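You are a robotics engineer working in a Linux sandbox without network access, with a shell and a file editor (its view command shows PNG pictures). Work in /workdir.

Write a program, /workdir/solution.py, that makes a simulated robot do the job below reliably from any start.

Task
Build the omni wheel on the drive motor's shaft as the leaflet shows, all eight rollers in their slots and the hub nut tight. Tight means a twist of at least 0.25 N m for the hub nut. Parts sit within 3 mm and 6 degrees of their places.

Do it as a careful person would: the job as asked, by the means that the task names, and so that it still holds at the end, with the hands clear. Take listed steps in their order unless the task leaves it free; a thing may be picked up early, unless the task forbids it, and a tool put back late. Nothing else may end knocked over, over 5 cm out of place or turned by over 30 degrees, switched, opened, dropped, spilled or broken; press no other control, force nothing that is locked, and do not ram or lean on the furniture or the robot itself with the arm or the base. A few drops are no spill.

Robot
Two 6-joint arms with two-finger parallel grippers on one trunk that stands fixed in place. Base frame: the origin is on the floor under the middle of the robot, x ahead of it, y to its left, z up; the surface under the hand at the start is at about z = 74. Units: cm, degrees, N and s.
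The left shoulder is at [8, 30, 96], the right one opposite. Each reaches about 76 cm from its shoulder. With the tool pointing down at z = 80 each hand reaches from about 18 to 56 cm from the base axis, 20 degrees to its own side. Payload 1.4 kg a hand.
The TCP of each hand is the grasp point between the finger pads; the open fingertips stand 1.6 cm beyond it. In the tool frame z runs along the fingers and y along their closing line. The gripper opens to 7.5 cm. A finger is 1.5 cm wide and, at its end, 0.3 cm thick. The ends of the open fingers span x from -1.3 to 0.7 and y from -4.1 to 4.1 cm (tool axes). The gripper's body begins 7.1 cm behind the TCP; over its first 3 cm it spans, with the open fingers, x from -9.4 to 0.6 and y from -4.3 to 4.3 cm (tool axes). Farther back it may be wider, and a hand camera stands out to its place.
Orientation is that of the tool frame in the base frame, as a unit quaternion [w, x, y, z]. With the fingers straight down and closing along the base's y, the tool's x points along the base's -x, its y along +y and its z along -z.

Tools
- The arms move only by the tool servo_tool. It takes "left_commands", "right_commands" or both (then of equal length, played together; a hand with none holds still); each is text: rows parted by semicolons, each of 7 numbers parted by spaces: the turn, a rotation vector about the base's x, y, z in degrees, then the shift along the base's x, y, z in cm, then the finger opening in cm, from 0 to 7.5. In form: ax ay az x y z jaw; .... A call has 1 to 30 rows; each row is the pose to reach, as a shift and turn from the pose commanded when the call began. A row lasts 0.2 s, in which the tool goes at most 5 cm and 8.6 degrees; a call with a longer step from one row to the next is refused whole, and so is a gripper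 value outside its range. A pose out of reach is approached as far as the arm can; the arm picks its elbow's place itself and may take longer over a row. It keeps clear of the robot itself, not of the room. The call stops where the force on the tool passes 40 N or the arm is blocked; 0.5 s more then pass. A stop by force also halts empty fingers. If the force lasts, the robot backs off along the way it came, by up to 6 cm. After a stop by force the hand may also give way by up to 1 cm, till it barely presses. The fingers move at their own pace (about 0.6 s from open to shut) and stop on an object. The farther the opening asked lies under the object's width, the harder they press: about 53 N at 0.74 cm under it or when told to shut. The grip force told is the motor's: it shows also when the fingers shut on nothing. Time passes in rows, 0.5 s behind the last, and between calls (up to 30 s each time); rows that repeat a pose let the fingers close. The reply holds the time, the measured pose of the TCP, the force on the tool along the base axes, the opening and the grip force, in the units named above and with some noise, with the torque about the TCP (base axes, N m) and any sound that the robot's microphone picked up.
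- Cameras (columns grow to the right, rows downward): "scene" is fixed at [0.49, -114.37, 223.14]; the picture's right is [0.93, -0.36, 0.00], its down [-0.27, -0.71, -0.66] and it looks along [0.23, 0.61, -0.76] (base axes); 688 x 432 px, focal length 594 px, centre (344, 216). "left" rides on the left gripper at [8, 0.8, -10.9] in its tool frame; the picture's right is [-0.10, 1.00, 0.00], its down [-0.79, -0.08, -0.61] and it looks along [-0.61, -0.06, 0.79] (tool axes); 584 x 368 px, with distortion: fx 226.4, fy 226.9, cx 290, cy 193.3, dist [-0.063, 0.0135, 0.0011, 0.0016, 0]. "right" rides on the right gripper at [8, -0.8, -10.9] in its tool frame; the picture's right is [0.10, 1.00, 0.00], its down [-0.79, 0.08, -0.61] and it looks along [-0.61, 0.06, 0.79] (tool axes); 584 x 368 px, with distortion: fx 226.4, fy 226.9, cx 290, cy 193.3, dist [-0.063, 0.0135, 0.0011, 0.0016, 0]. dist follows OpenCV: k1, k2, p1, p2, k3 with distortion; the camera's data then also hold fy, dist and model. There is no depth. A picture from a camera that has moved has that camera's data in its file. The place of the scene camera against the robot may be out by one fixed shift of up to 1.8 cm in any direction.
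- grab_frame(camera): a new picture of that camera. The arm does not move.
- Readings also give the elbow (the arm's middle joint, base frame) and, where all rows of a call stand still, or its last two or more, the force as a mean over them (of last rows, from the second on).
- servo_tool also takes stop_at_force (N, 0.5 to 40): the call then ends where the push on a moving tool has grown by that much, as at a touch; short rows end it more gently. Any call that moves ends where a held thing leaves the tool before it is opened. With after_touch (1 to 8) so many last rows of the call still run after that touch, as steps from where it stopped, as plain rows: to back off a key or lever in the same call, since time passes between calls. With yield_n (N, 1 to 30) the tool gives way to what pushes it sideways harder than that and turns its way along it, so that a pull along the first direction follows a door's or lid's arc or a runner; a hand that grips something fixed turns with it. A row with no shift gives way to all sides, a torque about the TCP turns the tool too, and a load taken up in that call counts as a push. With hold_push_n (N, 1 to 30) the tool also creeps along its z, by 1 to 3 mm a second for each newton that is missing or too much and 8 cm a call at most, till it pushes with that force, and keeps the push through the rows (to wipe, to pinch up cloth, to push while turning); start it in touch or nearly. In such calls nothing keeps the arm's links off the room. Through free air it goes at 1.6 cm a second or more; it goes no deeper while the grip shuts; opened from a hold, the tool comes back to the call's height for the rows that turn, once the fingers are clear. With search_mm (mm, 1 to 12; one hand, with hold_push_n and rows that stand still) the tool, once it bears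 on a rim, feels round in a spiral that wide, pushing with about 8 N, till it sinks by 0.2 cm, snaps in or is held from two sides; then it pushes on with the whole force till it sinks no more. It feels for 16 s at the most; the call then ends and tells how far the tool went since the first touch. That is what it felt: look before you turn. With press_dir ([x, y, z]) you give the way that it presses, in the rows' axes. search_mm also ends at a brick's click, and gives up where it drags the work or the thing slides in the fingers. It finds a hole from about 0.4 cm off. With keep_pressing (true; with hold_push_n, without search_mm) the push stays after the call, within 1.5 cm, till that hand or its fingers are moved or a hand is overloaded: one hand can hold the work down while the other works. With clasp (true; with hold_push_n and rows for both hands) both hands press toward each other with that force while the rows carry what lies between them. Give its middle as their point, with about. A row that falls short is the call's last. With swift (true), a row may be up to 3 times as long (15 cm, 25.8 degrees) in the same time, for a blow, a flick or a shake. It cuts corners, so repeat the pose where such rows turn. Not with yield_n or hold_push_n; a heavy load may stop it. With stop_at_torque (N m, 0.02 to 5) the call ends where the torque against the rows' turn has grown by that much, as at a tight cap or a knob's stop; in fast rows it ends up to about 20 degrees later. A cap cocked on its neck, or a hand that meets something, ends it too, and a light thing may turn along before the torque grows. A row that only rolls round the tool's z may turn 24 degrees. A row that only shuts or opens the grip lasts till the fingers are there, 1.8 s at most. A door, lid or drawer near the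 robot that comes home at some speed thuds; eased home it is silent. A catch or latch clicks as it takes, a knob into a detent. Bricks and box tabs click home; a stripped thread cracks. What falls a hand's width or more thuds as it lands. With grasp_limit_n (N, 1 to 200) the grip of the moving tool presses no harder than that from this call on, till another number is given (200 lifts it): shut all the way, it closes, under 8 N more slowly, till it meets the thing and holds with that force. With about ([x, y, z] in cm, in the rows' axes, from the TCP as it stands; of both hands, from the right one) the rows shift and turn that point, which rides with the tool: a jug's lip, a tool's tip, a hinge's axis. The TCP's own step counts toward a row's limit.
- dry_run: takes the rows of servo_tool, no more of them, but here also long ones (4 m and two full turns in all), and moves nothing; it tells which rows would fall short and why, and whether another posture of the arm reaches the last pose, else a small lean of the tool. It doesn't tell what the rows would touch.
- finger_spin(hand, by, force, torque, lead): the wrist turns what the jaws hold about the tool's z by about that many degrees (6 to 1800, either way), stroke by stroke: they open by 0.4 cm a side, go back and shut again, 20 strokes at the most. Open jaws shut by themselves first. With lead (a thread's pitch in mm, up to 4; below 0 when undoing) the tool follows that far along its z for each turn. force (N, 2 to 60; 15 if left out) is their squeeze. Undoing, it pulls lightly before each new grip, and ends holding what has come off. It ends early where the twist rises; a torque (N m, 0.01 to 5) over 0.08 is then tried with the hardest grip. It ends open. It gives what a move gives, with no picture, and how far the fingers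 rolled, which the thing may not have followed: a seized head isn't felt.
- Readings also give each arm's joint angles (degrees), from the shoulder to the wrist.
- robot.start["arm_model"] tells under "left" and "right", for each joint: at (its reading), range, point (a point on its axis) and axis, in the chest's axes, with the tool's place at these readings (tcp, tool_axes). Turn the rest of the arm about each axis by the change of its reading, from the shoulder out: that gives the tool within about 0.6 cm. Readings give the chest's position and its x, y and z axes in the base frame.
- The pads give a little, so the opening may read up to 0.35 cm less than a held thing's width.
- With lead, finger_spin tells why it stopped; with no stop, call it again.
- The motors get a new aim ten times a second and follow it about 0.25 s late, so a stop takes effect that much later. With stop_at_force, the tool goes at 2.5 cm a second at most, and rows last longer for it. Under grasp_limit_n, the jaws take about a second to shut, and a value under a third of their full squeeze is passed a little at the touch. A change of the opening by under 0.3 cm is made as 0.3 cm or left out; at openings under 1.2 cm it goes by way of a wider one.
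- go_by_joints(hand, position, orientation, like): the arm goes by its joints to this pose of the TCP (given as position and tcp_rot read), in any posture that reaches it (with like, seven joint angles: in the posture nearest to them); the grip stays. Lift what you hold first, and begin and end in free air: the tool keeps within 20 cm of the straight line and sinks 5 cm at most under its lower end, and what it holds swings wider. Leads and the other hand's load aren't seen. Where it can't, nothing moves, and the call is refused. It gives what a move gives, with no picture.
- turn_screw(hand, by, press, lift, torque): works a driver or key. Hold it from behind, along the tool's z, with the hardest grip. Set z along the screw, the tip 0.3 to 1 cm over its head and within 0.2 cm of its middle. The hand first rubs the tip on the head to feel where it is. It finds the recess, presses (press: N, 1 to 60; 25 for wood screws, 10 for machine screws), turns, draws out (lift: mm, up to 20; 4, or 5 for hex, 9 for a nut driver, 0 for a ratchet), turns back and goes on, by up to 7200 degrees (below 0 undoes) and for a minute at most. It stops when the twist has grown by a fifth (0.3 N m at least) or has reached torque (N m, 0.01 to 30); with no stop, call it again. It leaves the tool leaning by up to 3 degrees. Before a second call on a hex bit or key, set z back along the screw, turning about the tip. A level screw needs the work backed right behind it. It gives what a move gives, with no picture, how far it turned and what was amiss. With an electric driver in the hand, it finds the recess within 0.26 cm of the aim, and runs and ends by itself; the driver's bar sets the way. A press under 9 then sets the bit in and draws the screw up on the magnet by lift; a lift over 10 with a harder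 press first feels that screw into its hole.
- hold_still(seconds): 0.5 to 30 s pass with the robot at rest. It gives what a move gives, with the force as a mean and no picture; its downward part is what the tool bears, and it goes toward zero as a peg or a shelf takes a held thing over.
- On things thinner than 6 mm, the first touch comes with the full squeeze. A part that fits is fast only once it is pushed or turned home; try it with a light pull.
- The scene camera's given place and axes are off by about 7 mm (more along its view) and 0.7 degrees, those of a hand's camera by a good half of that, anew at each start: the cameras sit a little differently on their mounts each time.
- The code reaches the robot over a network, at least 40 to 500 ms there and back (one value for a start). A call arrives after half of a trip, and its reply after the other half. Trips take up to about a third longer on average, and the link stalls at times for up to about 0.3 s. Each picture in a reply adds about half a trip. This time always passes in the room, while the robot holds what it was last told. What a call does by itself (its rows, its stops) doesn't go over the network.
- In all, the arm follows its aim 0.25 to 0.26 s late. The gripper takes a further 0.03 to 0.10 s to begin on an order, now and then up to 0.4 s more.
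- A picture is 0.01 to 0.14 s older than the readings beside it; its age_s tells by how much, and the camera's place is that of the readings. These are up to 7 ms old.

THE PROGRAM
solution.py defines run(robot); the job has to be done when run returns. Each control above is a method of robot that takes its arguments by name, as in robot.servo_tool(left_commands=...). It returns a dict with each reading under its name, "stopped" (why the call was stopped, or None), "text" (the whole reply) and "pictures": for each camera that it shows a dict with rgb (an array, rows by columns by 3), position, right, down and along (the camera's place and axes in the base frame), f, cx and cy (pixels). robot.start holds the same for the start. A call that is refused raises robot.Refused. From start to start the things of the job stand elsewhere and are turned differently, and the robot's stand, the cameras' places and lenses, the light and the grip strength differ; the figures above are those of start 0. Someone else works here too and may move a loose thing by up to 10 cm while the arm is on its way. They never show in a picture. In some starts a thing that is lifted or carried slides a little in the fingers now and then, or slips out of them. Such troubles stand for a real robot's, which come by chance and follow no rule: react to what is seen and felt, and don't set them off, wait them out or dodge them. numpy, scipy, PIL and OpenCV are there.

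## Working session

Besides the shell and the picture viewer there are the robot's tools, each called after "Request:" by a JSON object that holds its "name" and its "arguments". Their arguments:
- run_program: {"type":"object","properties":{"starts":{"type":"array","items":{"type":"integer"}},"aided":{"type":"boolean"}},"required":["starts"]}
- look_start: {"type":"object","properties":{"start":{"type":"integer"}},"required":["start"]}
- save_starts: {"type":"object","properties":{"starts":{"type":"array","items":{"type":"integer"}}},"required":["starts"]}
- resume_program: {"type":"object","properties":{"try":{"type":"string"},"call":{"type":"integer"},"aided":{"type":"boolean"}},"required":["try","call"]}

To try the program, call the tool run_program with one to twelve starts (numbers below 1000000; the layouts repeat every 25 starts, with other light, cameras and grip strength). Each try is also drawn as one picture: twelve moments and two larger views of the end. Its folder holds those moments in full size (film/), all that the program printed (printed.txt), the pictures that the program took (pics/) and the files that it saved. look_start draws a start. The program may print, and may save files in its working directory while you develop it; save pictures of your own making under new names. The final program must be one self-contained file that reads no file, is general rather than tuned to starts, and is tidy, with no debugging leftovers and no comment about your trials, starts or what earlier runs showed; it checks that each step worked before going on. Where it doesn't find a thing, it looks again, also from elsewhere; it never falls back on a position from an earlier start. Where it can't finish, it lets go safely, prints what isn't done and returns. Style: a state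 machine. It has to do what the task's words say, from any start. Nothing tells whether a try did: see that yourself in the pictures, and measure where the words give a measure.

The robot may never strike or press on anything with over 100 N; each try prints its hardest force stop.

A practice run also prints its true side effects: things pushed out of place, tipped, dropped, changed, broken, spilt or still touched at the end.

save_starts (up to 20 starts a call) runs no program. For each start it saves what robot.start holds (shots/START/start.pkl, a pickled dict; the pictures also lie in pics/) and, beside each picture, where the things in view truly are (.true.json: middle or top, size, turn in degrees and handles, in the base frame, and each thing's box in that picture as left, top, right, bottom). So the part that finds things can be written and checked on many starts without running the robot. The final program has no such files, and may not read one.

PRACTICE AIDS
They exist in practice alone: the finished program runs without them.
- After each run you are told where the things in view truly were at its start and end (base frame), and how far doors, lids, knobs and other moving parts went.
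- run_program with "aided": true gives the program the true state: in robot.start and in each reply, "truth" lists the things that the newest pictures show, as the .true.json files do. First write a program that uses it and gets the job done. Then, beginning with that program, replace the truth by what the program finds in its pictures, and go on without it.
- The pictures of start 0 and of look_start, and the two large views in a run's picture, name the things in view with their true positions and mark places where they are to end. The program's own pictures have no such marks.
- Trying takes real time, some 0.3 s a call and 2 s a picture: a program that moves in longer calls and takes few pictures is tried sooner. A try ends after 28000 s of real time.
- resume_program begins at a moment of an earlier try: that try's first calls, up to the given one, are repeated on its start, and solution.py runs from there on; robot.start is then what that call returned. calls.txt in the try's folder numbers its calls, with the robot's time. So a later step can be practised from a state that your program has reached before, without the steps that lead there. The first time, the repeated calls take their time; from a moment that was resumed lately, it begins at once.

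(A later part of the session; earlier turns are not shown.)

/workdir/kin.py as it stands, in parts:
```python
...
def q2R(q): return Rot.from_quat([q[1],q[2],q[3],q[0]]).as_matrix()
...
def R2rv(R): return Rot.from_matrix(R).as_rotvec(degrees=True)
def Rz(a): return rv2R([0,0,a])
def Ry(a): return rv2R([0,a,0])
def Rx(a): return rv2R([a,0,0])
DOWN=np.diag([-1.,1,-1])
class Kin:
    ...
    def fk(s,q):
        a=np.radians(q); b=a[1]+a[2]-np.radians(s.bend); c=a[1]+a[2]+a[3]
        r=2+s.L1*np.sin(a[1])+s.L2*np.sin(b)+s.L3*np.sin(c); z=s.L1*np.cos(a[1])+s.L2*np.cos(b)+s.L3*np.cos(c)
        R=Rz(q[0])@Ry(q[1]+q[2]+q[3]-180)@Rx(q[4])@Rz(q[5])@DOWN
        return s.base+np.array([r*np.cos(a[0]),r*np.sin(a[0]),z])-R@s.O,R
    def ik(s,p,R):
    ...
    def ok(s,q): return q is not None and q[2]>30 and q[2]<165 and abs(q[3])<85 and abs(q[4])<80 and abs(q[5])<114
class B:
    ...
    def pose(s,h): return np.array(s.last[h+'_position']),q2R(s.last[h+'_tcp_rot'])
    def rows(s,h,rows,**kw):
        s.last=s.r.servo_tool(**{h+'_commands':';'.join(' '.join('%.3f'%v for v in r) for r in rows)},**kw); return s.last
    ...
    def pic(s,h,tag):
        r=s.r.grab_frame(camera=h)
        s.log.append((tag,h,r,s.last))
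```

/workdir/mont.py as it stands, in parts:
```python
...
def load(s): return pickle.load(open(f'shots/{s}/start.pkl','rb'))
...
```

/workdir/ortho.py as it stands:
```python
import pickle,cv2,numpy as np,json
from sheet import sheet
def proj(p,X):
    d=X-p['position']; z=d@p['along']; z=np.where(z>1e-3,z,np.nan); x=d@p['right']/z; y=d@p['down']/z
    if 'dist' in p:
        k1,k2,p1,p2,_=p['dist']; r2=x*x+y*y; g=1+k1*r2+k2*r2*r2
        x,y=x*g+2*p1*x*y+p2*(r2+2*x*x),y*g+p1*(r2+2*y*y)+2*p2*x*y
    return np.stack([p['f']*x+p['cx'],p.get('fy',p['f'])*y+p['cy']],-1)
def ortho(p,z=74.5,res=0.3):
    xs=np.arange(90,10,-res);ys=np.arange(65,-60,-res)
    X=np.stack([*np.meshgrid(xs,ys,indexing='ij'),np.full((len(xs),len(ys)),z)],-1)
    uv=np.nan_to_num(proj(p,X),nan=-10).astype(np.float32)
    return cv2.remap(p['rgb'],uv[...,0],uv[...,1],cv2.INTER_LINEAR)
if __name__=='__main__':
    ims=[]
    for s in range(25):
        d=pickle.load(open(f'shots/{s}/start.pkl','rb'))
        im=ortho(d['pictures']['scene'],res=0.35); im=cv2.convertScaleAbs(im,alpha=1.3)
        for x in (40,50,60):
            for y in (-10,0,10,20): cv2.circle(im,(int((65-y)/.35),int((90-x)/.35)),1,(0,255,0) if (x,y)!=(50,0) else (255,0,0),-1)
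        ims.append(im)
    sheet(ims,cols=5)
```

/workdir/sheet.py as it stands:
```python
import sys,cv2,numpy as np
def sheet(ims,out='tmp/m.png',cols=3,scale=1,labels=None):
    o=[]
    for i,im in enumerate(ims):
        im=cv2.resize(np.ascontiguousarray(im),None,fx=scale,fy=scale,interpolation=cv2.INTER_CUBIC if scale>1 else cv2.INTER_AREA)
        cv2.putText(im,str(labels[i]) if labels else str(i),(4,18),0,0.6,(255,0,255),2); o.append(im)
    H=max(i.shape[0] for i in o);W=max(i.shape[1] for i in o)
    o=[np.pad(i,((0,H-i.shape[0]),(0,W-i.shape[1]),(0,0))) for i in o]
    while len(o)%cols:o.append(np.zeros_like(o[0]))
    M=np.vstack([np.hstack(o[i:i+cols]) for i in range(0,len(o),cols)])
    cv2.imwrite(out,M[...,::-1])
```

View /workdir/tmp/m.png

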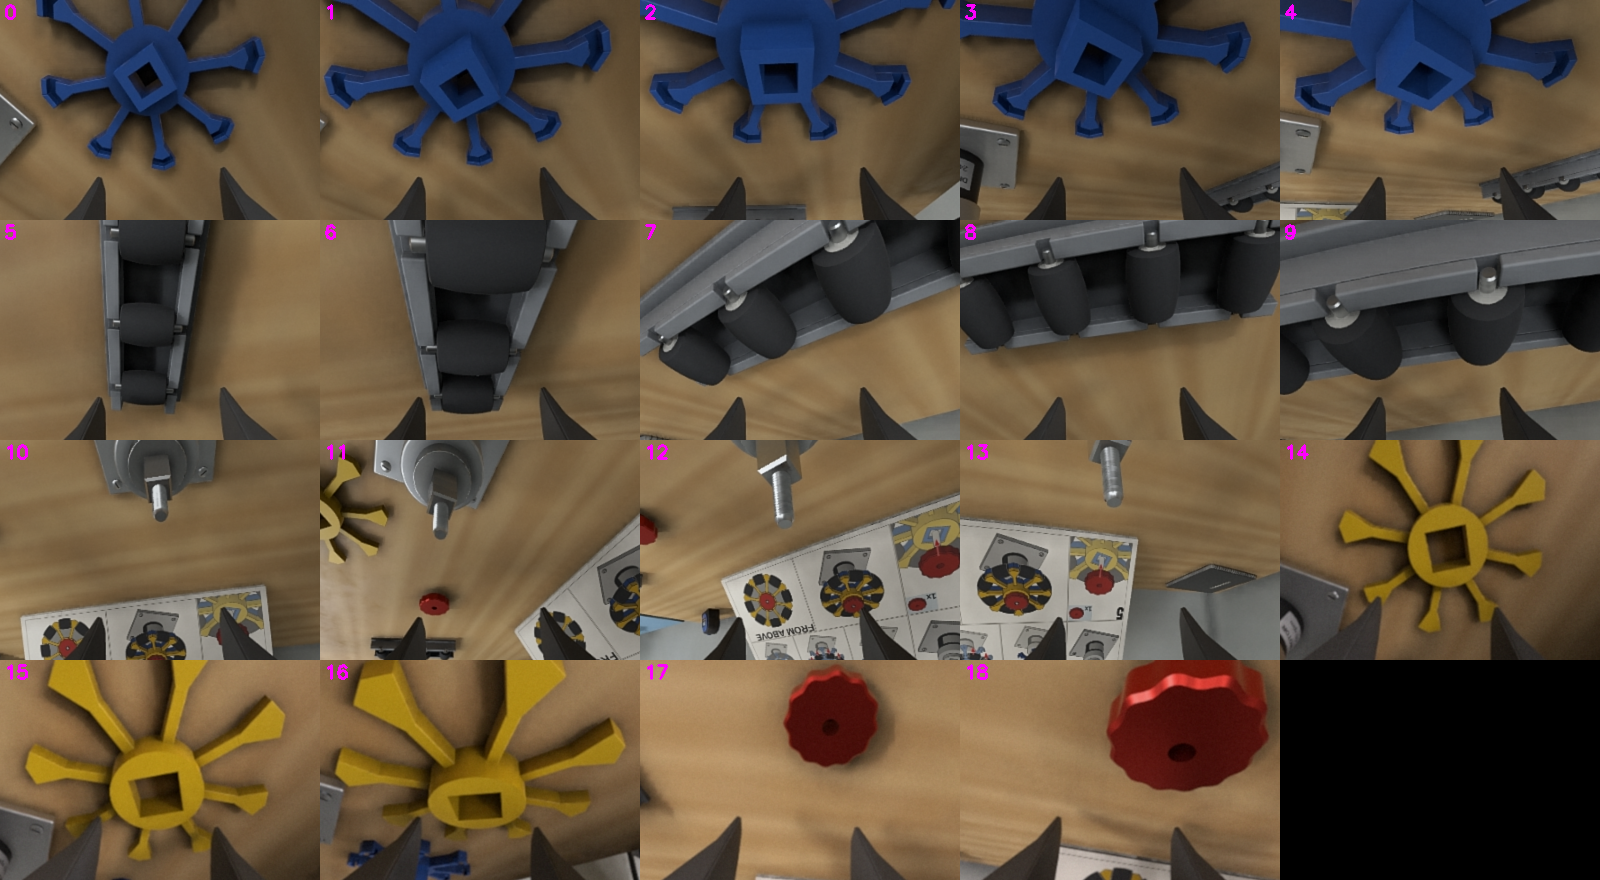

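```bash
cd /workdir; python3 - <<'E'
import pickle,sys
sys.path.insert(0,'/workdir')
from sheet import *
L=pickle.load(open('/workdir/runs/005_start6/log.pkl','rb'))
g=lambda i:L[i][2]['pictures'][L[i][1]]['rgb']
ims=[cv2.convertScaleAbs(g(1)[0:180,130:440],alpha=1.9),cv2.convertScaleAbs(g(3)[0:180,110:420],alpha=1.9),cv2.convertScaleAbs(g(0)[0:180,130:440],alpha=1.9),cv2.convertScaleAbs(g(2)[0:180,120:430],alpha=1.9)]
sheet(ims,'/workdir/tmp/m.png',cols=2,scale=3)
E
```

```text
(no output)
```

View /workdir/tmp/m.png

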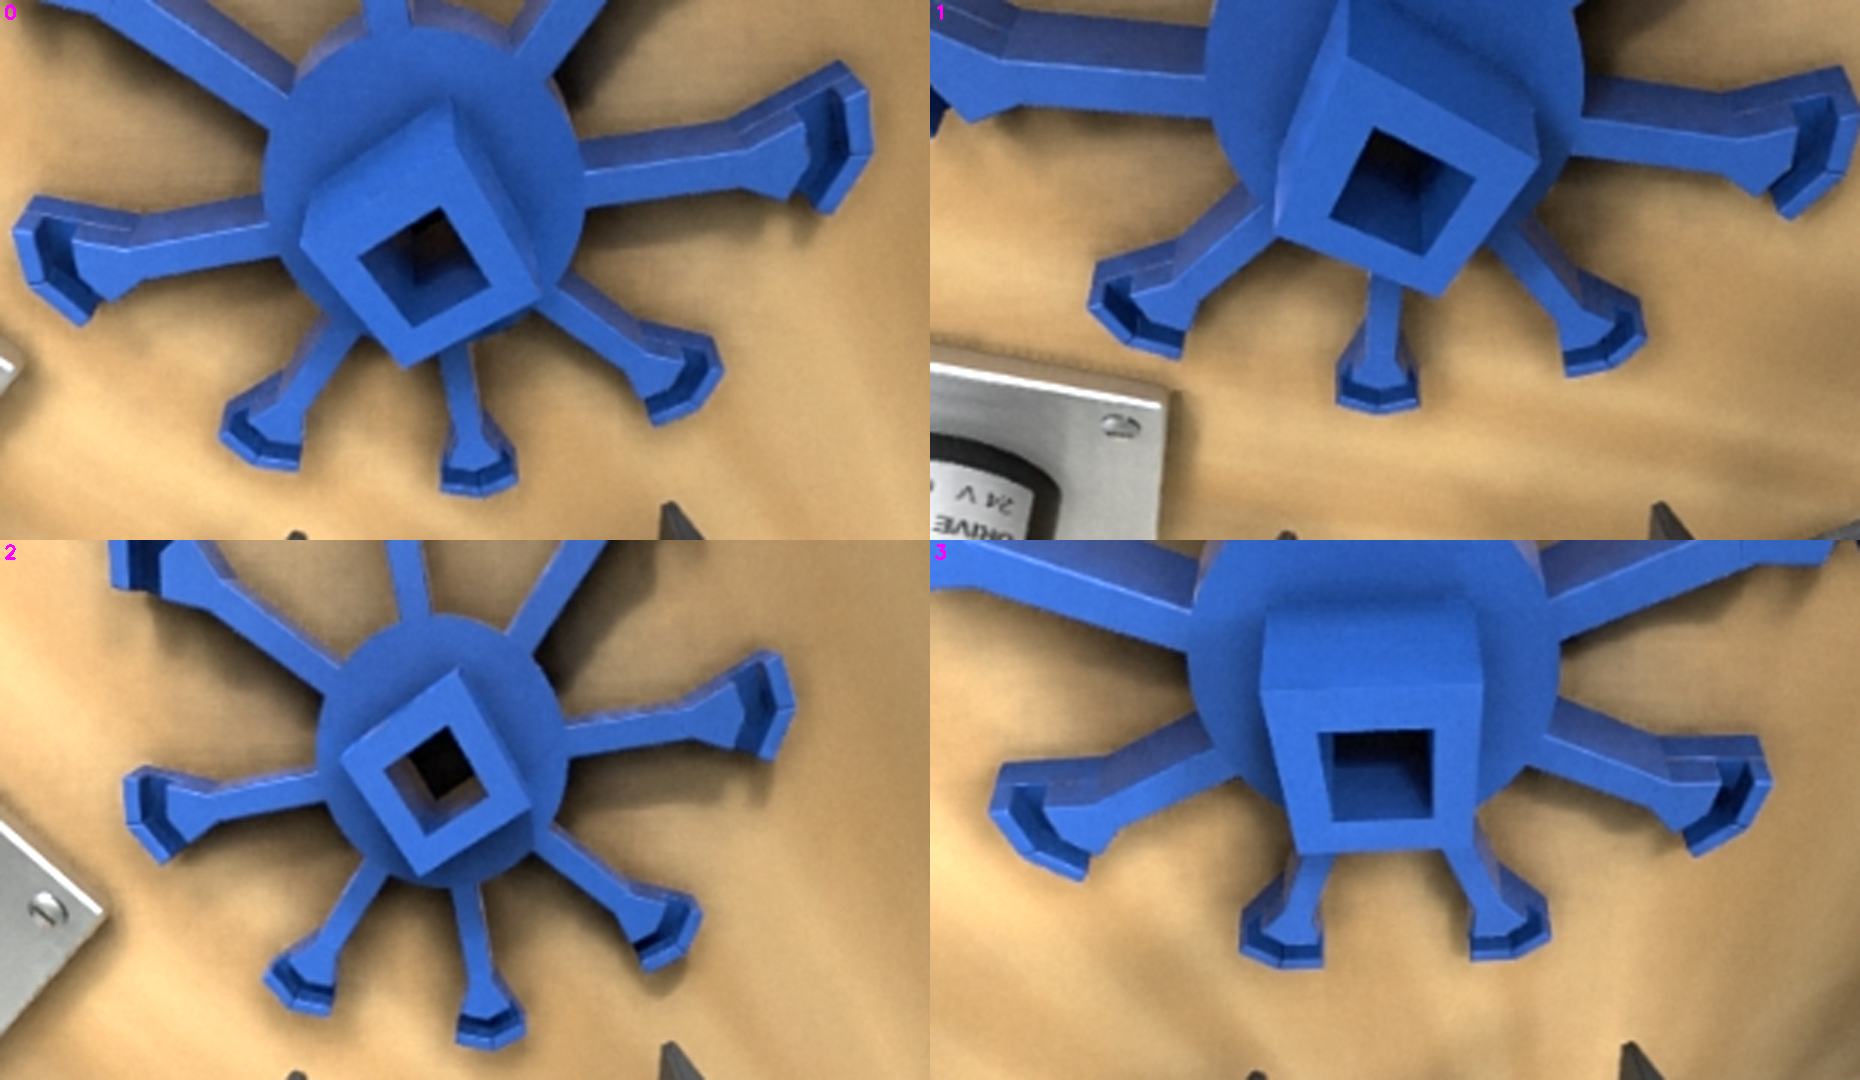

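```bash
cd /workdir; cat >> kin.py <<'E'
class C(B):
    """tracks the commanded pose"""
    def __init__(s,robot):
        super().__init__(robot); s.cmd={h:s.pose(h) for h in s.K}; s.rec=[]
    def q(s,h): return s.K[h].ik(*s.pose(h))
    def qc(s,h): return s.K[h].ik(*s.cmd[h])
    def play(s,h,P,**kw):
        while P:
            c=P[:30];P=P[30:];p0,R0=s.cmd[h]
            s.rows(h,[[*R2rv(R@R0.T),*(p-p0),s.jaw[h]] for p,R in c],**kw); s.cmd[h]=c[-1]
            s.rec.append((h,s.qc(h),s.q(h),s.last[h+'_wrist_force'],s.last[h+'_torque'],s.last['time']))
            if s.last['stopped']: print('STOP',s.last['stopped']);break
    def toq(s,h,q1,wait=2,step=4,**kw):
        K=s.K[h];q0=s.qc(h)
        for n in range(1,100):
            P=[K.fk(q0+(q1-q0)*k/n) for k in range(n+1)]
            if all(np.linalg.norm(a[0]-b[0])<step and np.linalg.norm(R2rv(a[1]@b[1].T))<7.5 for a,b in zip(P,P[1:])): break
        s.play(h,P[1:]+[P[-1]]*wait,**kw)
    def go(s,h,p,R,**kw):
        q=s.K[h].ik(p,R)
        if not s.K[h].ok(q): print('UNREACHABLE',h,p,q); return False
        s.toq(h,q,**kw); return True
E
cat > solution.py <<'E'
import sys,pickle
sys.path.insert(0,'/workdir')
from kin import *
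np.set_printoptions(precision=2,suppress=True,linewidth=200)
def run(robot):
    b=C(robot)
    b.go('right',[35,-30,100],DOWN); b.go('left',[35,30,100],DOWN)
    # right camera looks at the left fingers
    for yaw,jaw in [(0,7.5),(0,2.6),(-45,7.5),(-90,7.5),(-90,2.6),(-90,0),(-130,3)]:
        b.jaw['left']=jaw
        b.go('left',[33,3,97],Rz(yaw)@Ry(-10)@DOWN)
        if yaw==0 and jaw==7.5: b.go('right',[33,-5,107],Rz(90)@Ry(-25)@DOWN) if False else b.go('right',[33,-9,100],Rz(90)@Ry(-35)@DOWN)
        b.pic('right','fingers');b.pic('left','own')
    b.go('right',[35,-30,100],DOWN); b.jaw['left']=7.5
    for h,p,R in [('left',[48,10,95],Rz(-25)@Ry(-20)@DOWN),('right',[50,0,95],Rz(100)@Rx(25)@DOWN)]:
        b.go(h,p,R); q0=b.qc(h)
        A=np.array([1,1,1,3,3,3.])
        for k in [2,1.8,1.6,1.4,1.2,1,.8,.6,.4,.2,0,-.2,-.4,-2,-1.9,-1.8,-1.6,-1.4,-1.2,-1,-.8,-.6,-.4,-.2,0,.2,.4,.45,.5,.55,.6,2]:
            b.toq(h,q0+k*A,wait=1); print(h,k,b.q(h)-q0,b.qc(h)-b.q(h),b.last[h+'_wrist_force'],b.last[h+'_torque'])
        for i in range(3):
            b.toq(h,b.qc(h),wait=6); print('rest',b.qc(h)-b.q(h))
        b.go(h,[35,30 if h=='left' else -30,100],DOWN)
    pickle.dump(b.log,open('log.pkl','wb'));pickle.dump(b.rec,open('rec.pkl','wb'))
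E
```

```text
(no output)
```

Request:
{"name": "run_program", "arguments": {"starts": [6]}}

```text
start 6: the program ran to its end; ended at 112 s after 98 calls; force stops 0; side effects: none; picture: runs/006_start6/film.png
truly, at the start (base frame, cm): slotted wheel half middle [30.8, 22.7, 75.4], turned -97.0 degrees; wheel cover middle [34.2, 4.1, 74.9], turned -54.0 degrees; roller middle [34.2, 48.7, 76.1], turned -103.0 degrees; roller middle [38.7, 47.7, 76.1], turned -103.0 degrees; roller middle [43.2, 46.7, 76.1], turned -103.0 degrees; roller middle [47.6, 45.7, 76.1], turned -103.0 degrees; roller middle [42.9, -27.2, 76.1], turned -77.0 degrees; roller middle [47.4, -26.2, 76.1], turned -77.0 degrees; roller middle [51.9, -25.2, 76.1], turned -77.0 degrees; roller middle [56.4, -24.2, 76.1], turned -77.0 degrees; hub nut middle [49.6, -7.4, 74.9], turned -131.0 degrees; roller cradle middle [49.7, -25.7, 75.1], turned -77.0 degrees; roller cradle middle [41.0, 47.2, 75.1], turned -103.0 degrees; parts board middle [39.7, -71.0, 74.8], turned -90.0 degrees; tape measure middle [83.0, -32.0, 77.3], turned -65.0 degrees
truly, at the end (base frame, cm): slotted wheel half middle [30.8, 22.7, 75.4], turned -97.0 degrees; wheel cover middle [34.2, 4.1, 74.9], turned -54.0 degrees; roller middle [34.2, 48.7, 76.1], turned -103.0 degrees; roller middle [38.7, 47.7, 76.1], turned -103.0 degrees; roller middle [43.2, 46.7, 76.1], turned -103.0 degrees; roller middle [47.6, 45.7, 76.1], turned -103.0 degrees; roller middle [42.9, -27.2, 76.1], turned -77.0 degrees; roller middle [47.4, -26.2, 76.1], turned -77.0 degrees; roller middle [51.9, -25.2, 76.1], turned -77.0 degrees; roller middle [56.4, -24.2, 76.1], turned -77.0 degrees; hub nut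 middle [49.6, -7.4, 74.9], turned -131.0 degrees; roller cradle middle [49.7, -25.7, 75.1], turned -77.0 degrees; roller cradle middle [41.0, 47.2, 75.1], turned -103.0 degrees
 -0.84 -0.69 -0.57] [-0.39 -1.28 -0.71 -0.36 -0.51 -0.63] [-0.8, 0.3, 0.2] [0.02, 0.0, 0.02]
right -2 [-1.72 -0.22 -2.02 -4.93 -5.52 -5.41] [-0.28 -1.78  0.02 -1.07 -0.48 -0.59] [-0.3, 0.6, -0.4] [-0.01, 0.03, 0.01]
right -1.9 [-1.69 -0.57 -2.08 -5.33 -5.56 -5.52] [-0.21 -1.33  0.18 -0.37 -0.14 -0.18] [0.3, 0.2, 0.4] [0.02, 0.01, 0.02]
right -1.8 [-1.66 -0.6  -2.04 -5.34 -5.44 -5.44] [-0.14 -1.2   0.24 -0.06  0.04  0.04] [0.8, 0.5, -0.4] [-0.01, -0.02, -0.02]
right -1.6 [-1.62 -0.58 -2.14 -5.26 -5.21 -5.39] [ 0.02 -1.02  0.54  0.46  0.41  0.59] [1.6, 0.8, 0.1] [0.02, 0.0, 0.03]
right -1.4 [-1.38 -0.62 -1.53 -4.93 -4.82 -4.99] [-0.02 -0.78  0.13  0.73  0.62  0.79] [1.8, -0.3, 0.6] [-0.02, -0.01, -0.08]
right -1.2 [-1.37 -0.61 -1.47 -3.78 -4.17 -4.38] [ 0.17 -0.59  0.27  0.18  0.57  0.78] [0.5, 0.3, -0.6] [0.03, -0.04, -0.01]
right -1 [-1.23 -0.6  -1.44 -3.39 -3.46 -3.89] [ 0.23 -0.4   0.44  0.39  0.46  0.89] [1.1, -0.5, 0.2] [-0.01, -0.02, -0.01]
right -0.8 [-1.05 -0.68 -1.29 -3.01 -3.19 -3.06] [ 0.25 -0.12  0.49  0.61  0.79  0.66] [0.8, -0.5, 0.4] [-0.04, 0.0, -0.02]
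right -0.6 [-0.93 -0.58 -1.38 -2.24 -2.35 -2.54] [ 0.33 -0.02  0.78  0.44  0.55  0.74] [0.6, 0.0, 0.6] [0.01, -0.01, -0.01]
right -0.4 [-0.66 -0.61 -0.92 -1.32 -1.75 -1.82] [0.26 0.21 0.52 0.12 0.55 0.62] [-0.1, -1.5, 0.2] [-0.03, -0.02, -0.01]
right -0.2 [-0.49 -0.54 -0.97 -1.   -1.28 -1.54] [0.29 0.34 0.77 0.4  0.68 0.94] [1.0, -0.3, -0.5] [-0.05, -0.03, -0.05]
right 0 [-0.3  -0.66 -0.68 -0.61 -0.69 -0.6 ] [0.3  0.66 0.68 0.61 0.69 0.6 ] [0.7, 1.3, -0.1] [-0.01, -0.02, -0.02]
right 0.2 [-0.22 -0.52 -0.6   0.32  0.12 -0.12] [0.42 0.72 0.8  0.28 0.48 0.72] [-0.2, -0.6, 0.1] [-0.04, 0.0, 0.01]
right 0.4 [-0.03 -0.56 -0.05  0.62  0.57  0.38] [0.43 0.96 0.45 0.58 0.63 0.82] [-0.2, 0.2, -0.5] [0.0, -0.03, -0.02]
right 0.45 [ 0.06 -0.5  -0.02  0.98  0.69  0.51] [0.39 0.95 0.47 0.37 0.66 0.84] [-0.5, -1.0, 0.6] [-0.03, 0.03, -0.05]
right 0.5 [ 0.31 -0.19 -0.05  1.16  0.8   0.96] [0.19 0.69 0.55 0.34 0.7  0.54] [-1.2, 0.1, 0.7] [-0.01, -0.04, -0.01]
right 0.55 [ 0.36 -0.19 -0.05  1.16  0.8   0.91] [0.19 0.74 0.6  0.49 0.85 0.74] [0.4, 0.5, 0.9] [0.01, -0.02, -0.02]
right 0.6 [ 0.44 -0.22  0.17  1.31  0.91  0.83] [0.16 0.82 0.43 0.49 0.89 0.97] [-0.4, 0.4, 0.3] [-0.06, -0.02, -0.02]
right 2 [1.83 1.2  1.41 3.51 5.34 5.01] [0.17 0.8  0.59 2.49 0.66 0.99] [-1.1, 0.4, 1.0] [-0.01, -0.03, -0.02]
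rest [0.19 0.82 0.54 2.52 0.55 0.96]
rest [0.17 0.85 0.46 2.57 0.54 0.98]
rest [0.17 0.77 0.51 2.49 0.55 0.98]
```

```bash
cd /workdir; grep -v right runs/006_start6/printed.txt | cut -c1-150 | head -42; python3 - <<'E'
import pickle,sys
sys.path.insert(0,'/workdir')
from sheet import *
L=pickle.load(open('/workdir/runs/006_start6/log.pkl','rb'))
g=lambda i:L[i][2]['pictures'][L[i][1]]['rgb']
sheet([cv2.convertScaleAbs(g(i),alpha=1.5) for i in (0,2,4,6,8,10,12,3,11)],'/workdir/tmp/m.png',cols=3)
E
```

```text
left 2 [1.81 0.68 2.19 4.77 5.26 5.49] [ 0.19  1.32 -0.19  1.23  0.74  0.51] [-0.5, -0.4, 0.6] [-0.03, -0.04, -0.01]
left 1.8 [1.71 0.63 2.3  4.72 5.28 5.59] [ 0.09  1.17 -0.5   0.68  0.12 -0.19] [-0.9, 0.7, -0.4] [0.0, 0.02, -0.02]
left 1.6 [1.61 0.72 2.1  4.9  5.11 5.25] [-0.01  0.88 -0.5  -0.1  -0.31 -0.45] [-1.3, 1.5, -0.1] [-0.03, 0.02, 0.03]
left 1.4 [1.56 0.72 2.1  4.82 4.82 4.52] [-0.16  0.68 -0.7  -0.62 -0.62 -0.32] [-3.1, 1.5, -0.7] [0.04, -0.02, 0.02]
left 1.2 [1.44 0.65 1.69 4.33 4.32 4.16] [-0.24  0.55 -0.49 -0.73 -0.72 -0.56] [-0.3, 1.2, -0.2] [0.05, -0.01, 0.02]
left 1 [1.18 0.73 1.33 4.   3.85 3.62] [-0.18  0.27 -0.33 -1.   -0.85 -0.62] [-1.3, 0.9, -0.7] [0.03, 0.02, 0.04]
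left 0.8 [1.15 0.76 1.22 3.2  3.13 2.76] [-0.35  0.04 -0.42 -0.8  -0.73 -0.36] [-0.7, 0.2, -0.5] [0.0, 0.04, 0.02]
left 0.6 [0.92 0.77 0.8  2.95 2.42 2.23] [-0.32 -0.17 -0.2  -1.15 -0.62 -0.43] [-1.1, 1.2, -1.1] [0.04, -0.01, -0.02]
left 0.4 [0.56 0.71 0.89 1.9  2.06 1.77] [-0.16 -0.31 -0.49 -0.7  -0.86 -0.57] [0.1, 0.9, -0.5] [0.05, 0.05, 0.05]
left 0.2 [0.48 0.75 0.73 1.3  1.52 0.95] [-0.28 -0.55 -0.53 -0.7  -0.92 -0.35] [-0.7, 0.5, 0.2] [0.0, 0.02, -0.01]
left 0 [0.28 0.65 0.81 0.56 0.68 0.31] [-0.28 -0.65 -0.81 -0.56 -0.68 -0.31] [-1.2, 0.8, -0.1] [0.04, 0.04, 0.02]
left -0.2 [ 0.27  0.69  0.53  0.29  0.02 -0.08] [-0.47 -0.89 -0.73 -0.89 -0.62 -0.52] [-1.2, 0.2, -0.5] [0.02, 0.0, 0.0]
left -0.4 [-0.15  0.57  0.71 -0.79 -0.27 -0.74] [-0.25 -0.97 -1.11 -0.41 -0.93 -0.46] [0.0, -1.3, -1.6] [0.03, 0.01, 0.04]
left -2 [-1.77 -0.43 -1.49 -4.9  -5.22 -5.36] [-0.23 -1.57 -0.51 -1.1  -0.78 -0.64] [1.3, -0.4, -0.2] [0.05, 0.01, 0.02]
left -1.9 [-1.74 -0.49 -1.42 -5.04 -5.25 -5.52] [-0.16 -1.41 -0.48 -0.66 -0.45 -0.18] [1.5, -0.5, -1.6] [0.03, 0.01, -0.02]
left -1.8 [-1.73 -0.5  -1.42 -5.02 -5.25 -5.53] [-0.07 -1.3  -0.38 -0.38 -0.15  0.13] [1.8, -0.1, -0.3] [-0.01, 0.02, 0.03]
left -1.6 [-1.66 -0.63 -1.17 -5.23 -5.07 -5.27] [ 0.06 -0.97 -0.43  0.43  0.27  0.47] [1.9, -0.1, 0.7] [-0.05, -0.01, 0.01]
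left -1.4 [-1.57 -0.62 -1.15 -5.23 -4.72 -4.7 ] [ 0.17 -0.78 -0.25  1.03  0.52  0.5 ] [0.8, -0.1, 0.5] [0.01, -0.02, 0.02]
left -1.2 [-1.44 -0.51 -1.33 -4.15 -4.34 -4.15] [ 0.24 -0.69  0.13  0.55  0.74  0.55] [0.5, 0.1, -0.3] [-0.05, -0.01, -0.01]
left -1 [-1.43 -0.44 -1.47 -3.83 -3.52 -3.47] [ 0.43 -0.56  0.47  0.83  0.52  0.47] [0.2, -0.6, -0.1] [-0.01, -0.04, -0.04]
left -0.8 [-1.11 -0.53 -1.23 -2.85 -3.08 -2.78] [ 0.31 -0.27  0.43  0.45  0.68  0.38] [0.1, -0.2, 0.2] [-0.02, 0.0, 0.02]
left -0.6 [-0.94 -0.49 -1.12 -2.73 -2.33 -2.23] [ 0.34 -0.11  0.52  0.93  0.53  0.43] [0.9, -0.9, 1.2] [-0.02, 0.0, 0.0]
left -0.4 [-0.83 -0.43 -0.92 -1.92 -1.75 -1.69] [0.43 0.03 0.52 0.72 0.55 0.49] [1.1, -0.4, 1.4] [-0.03, 0.0, -0.01]
left -0.2 [-0.61 -0.42 -0.83 -1.11 -1.27 -1.03] [0.41 0.22 0.63 0.51 0.67 0.43] [-0.1, 0.2, -0.6] [-0.08, -0.01, -0.03]
left 0 [-0.43 -0.47 -0.44 -0.88 -0.68 -0.23] [0.43 0.47 0.44 0.88 0.68 0.23] [0.5, -1.1, 0.9] [-0.04, -0.02, -0.01]
left 0.2 [-0.22 -0.48 -0.29 -0.16  0.04  0.42] [0.42 0.68 0.49 0.76 0.56 0.18] [-0.5, -0.5, 0.8] [0.02, -0.02, -0.02]
left 0.4 [-0.02 -0.5  -0.01  0.43  0.54  0.53] [0.42 0.9  0.41 0.77 0.66 0.67] [-0.3, -0.2, 0.8] [0.0, -0.01, 0.02]
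left 0.45 [ 0.   -0.42  0.04  0.88  0.95  0.94] [0.45 0.87 0.41 0.47 0.4  0.41] [-0.5, 0.4, 0.0] [-0.05, -0.02, -0.02]
left 0.5 [ 0.07 -0.38  0.09  1.01  0.9   1.02] [0.43 0.88 0.41 0.49 0.6  0.48] [0.5, -0.2, 0.7] [-0.03, 0.01, 0.0]
left 0.55 [ 0.07 -0.46  0.34  0.9   1.2   1.45] [0.48 1.01 0.21 0.75 0.45 0.2 ] [0.4, -0.8, 1.2] [-0.04, -0.03, 0.02]
left 0.6 [ 0.15 -0.35  0.51  0.98  1.22  1.48] [0.45 0.95 0.09 0.82 0.58 0.32] [-0.7, 0.5, 0.6] [0.01, -0.01, 0.02]
left 2 [1.79 1.08 1.56 5.45 5.15 5.54] [0.21 0.92 0.44 0.55 0.85 0.46] [-1.4, -0.2, 0.1] [-0.06, 0.01, -0.03]
rest [0.26 0.84 0.55 0.34 0.64 0.29]
rest [0.25 0.88 0.45 0.4  0.64 0.29]
rest [0.23 0.76 0.59 0.27 0.67 0.31]
rest [0.19 0.82 0.54 2.52 0.55 0.96]
rest [0.17 0.85 0.46 2.57 0.54 0.98]
rest [0.17 0.77 0.51 2.49 0.55 0.98]
```

View /workdir/tmp/m.png

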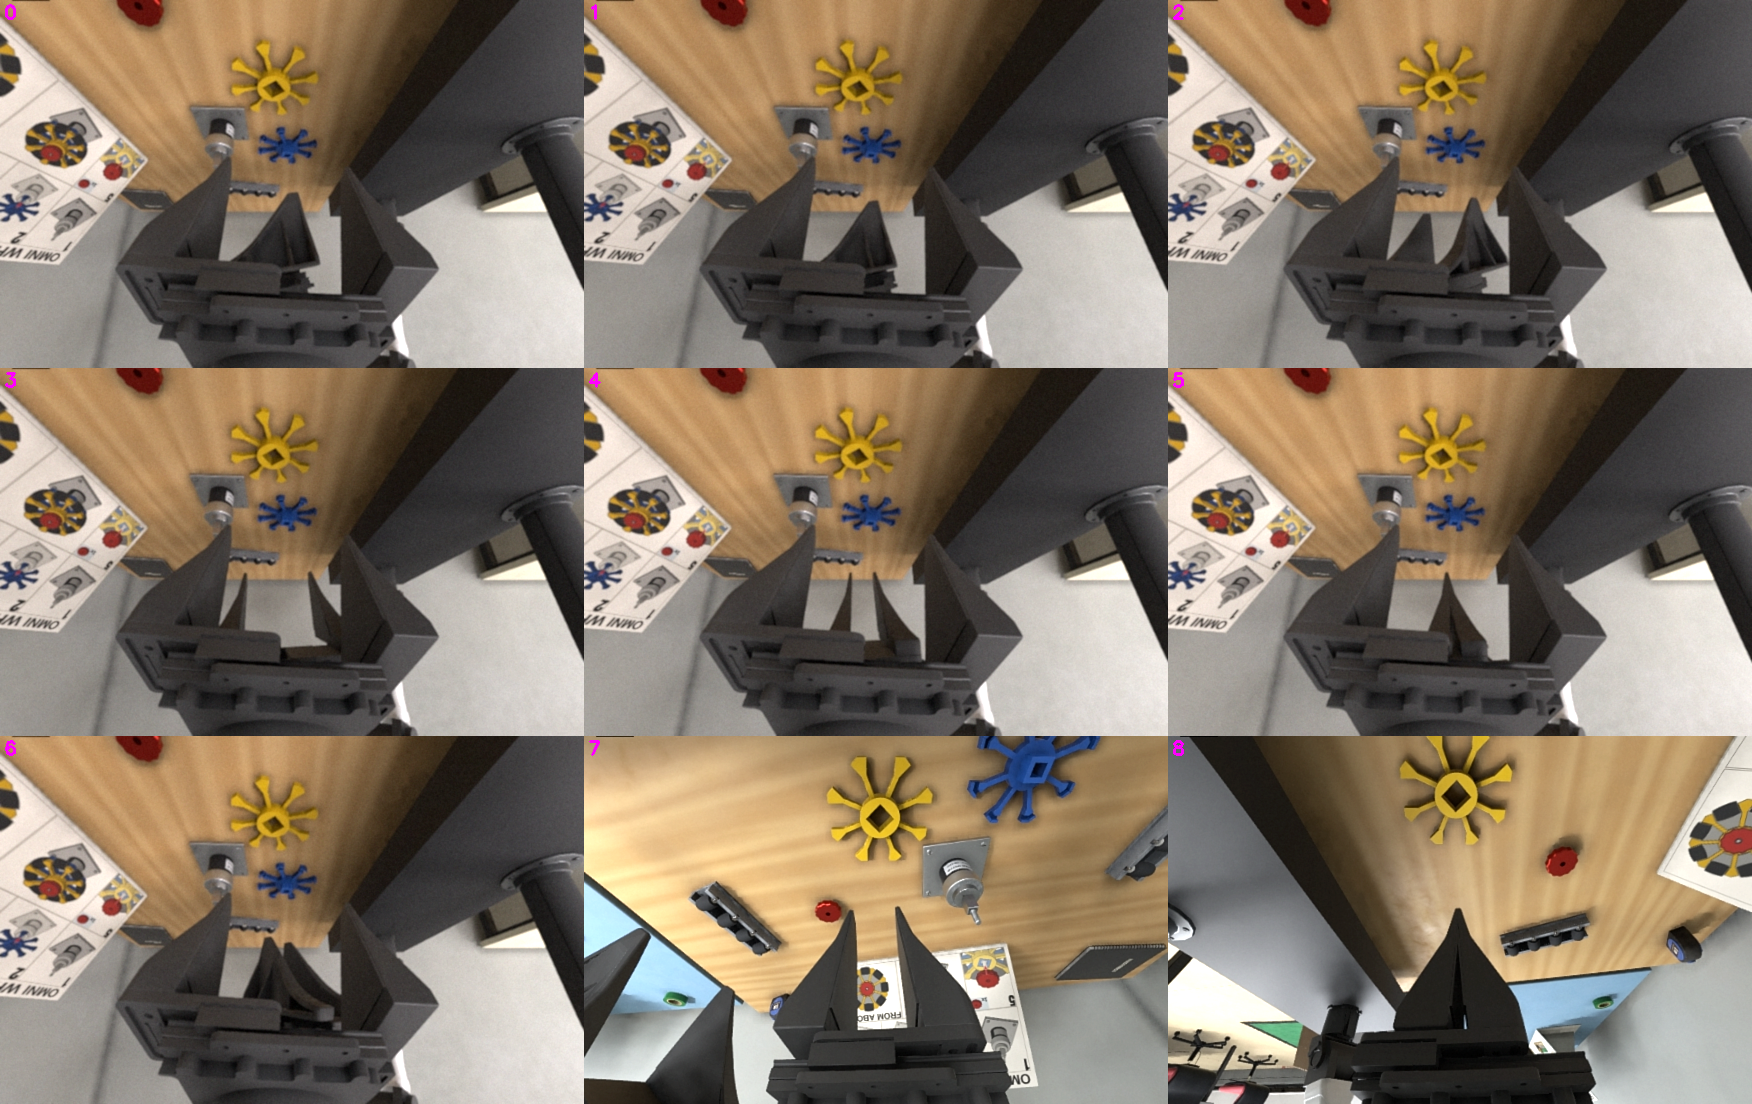

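```bash
cd /workdir; python3 - <<'E'
import pickle,sys
sys.path.insert(0,'/workdir')
from sheet import *
from kin import *
from ortho import proj
L=pickle.load(open('/workdir/runs/006_start6/log.pkl','rb'))
ims=[]
for i,plane in ((0,'xz'),(6,'yz')):
    p=L[i][2]['pictures']['right'];last=L[i][3]
    R=q2R(last['left_tcp_rot']);t=np.array(last['left_position'])
    a=np.arange(-7,5,0.015) if plane=='xz' else np.arange(-6,6,0.015);z=np.arange(-8,4,0.015)
    Z,A=np.meshgrid(z,a,indexing='ij')
    X=np.stack([A,np.full_like(A,-3.9),Z] if plane=='xz' else [0*A,A,Z],-1)@R.T+t
    uv=proj(p,X).astype(np.float32)
    im=cv2.convertScaleAbs(cv2.remap(p['rgb'],uv[...,0],uv[...,1],cv2.INTER_CUBIC),alpha=1.6)
    for u in range(-7,7):
        for v in range(-8,4): cv2.circle(im,(int((u-a[0])/.015),int((v+8)/.015)),3 if u==0 or v==0 else 1,(255,0,0),-1)
    ims.append(im)
sheet(ims,'/workdir/tmp/m.png',cols=2)
E
```

```text
(no output)
```

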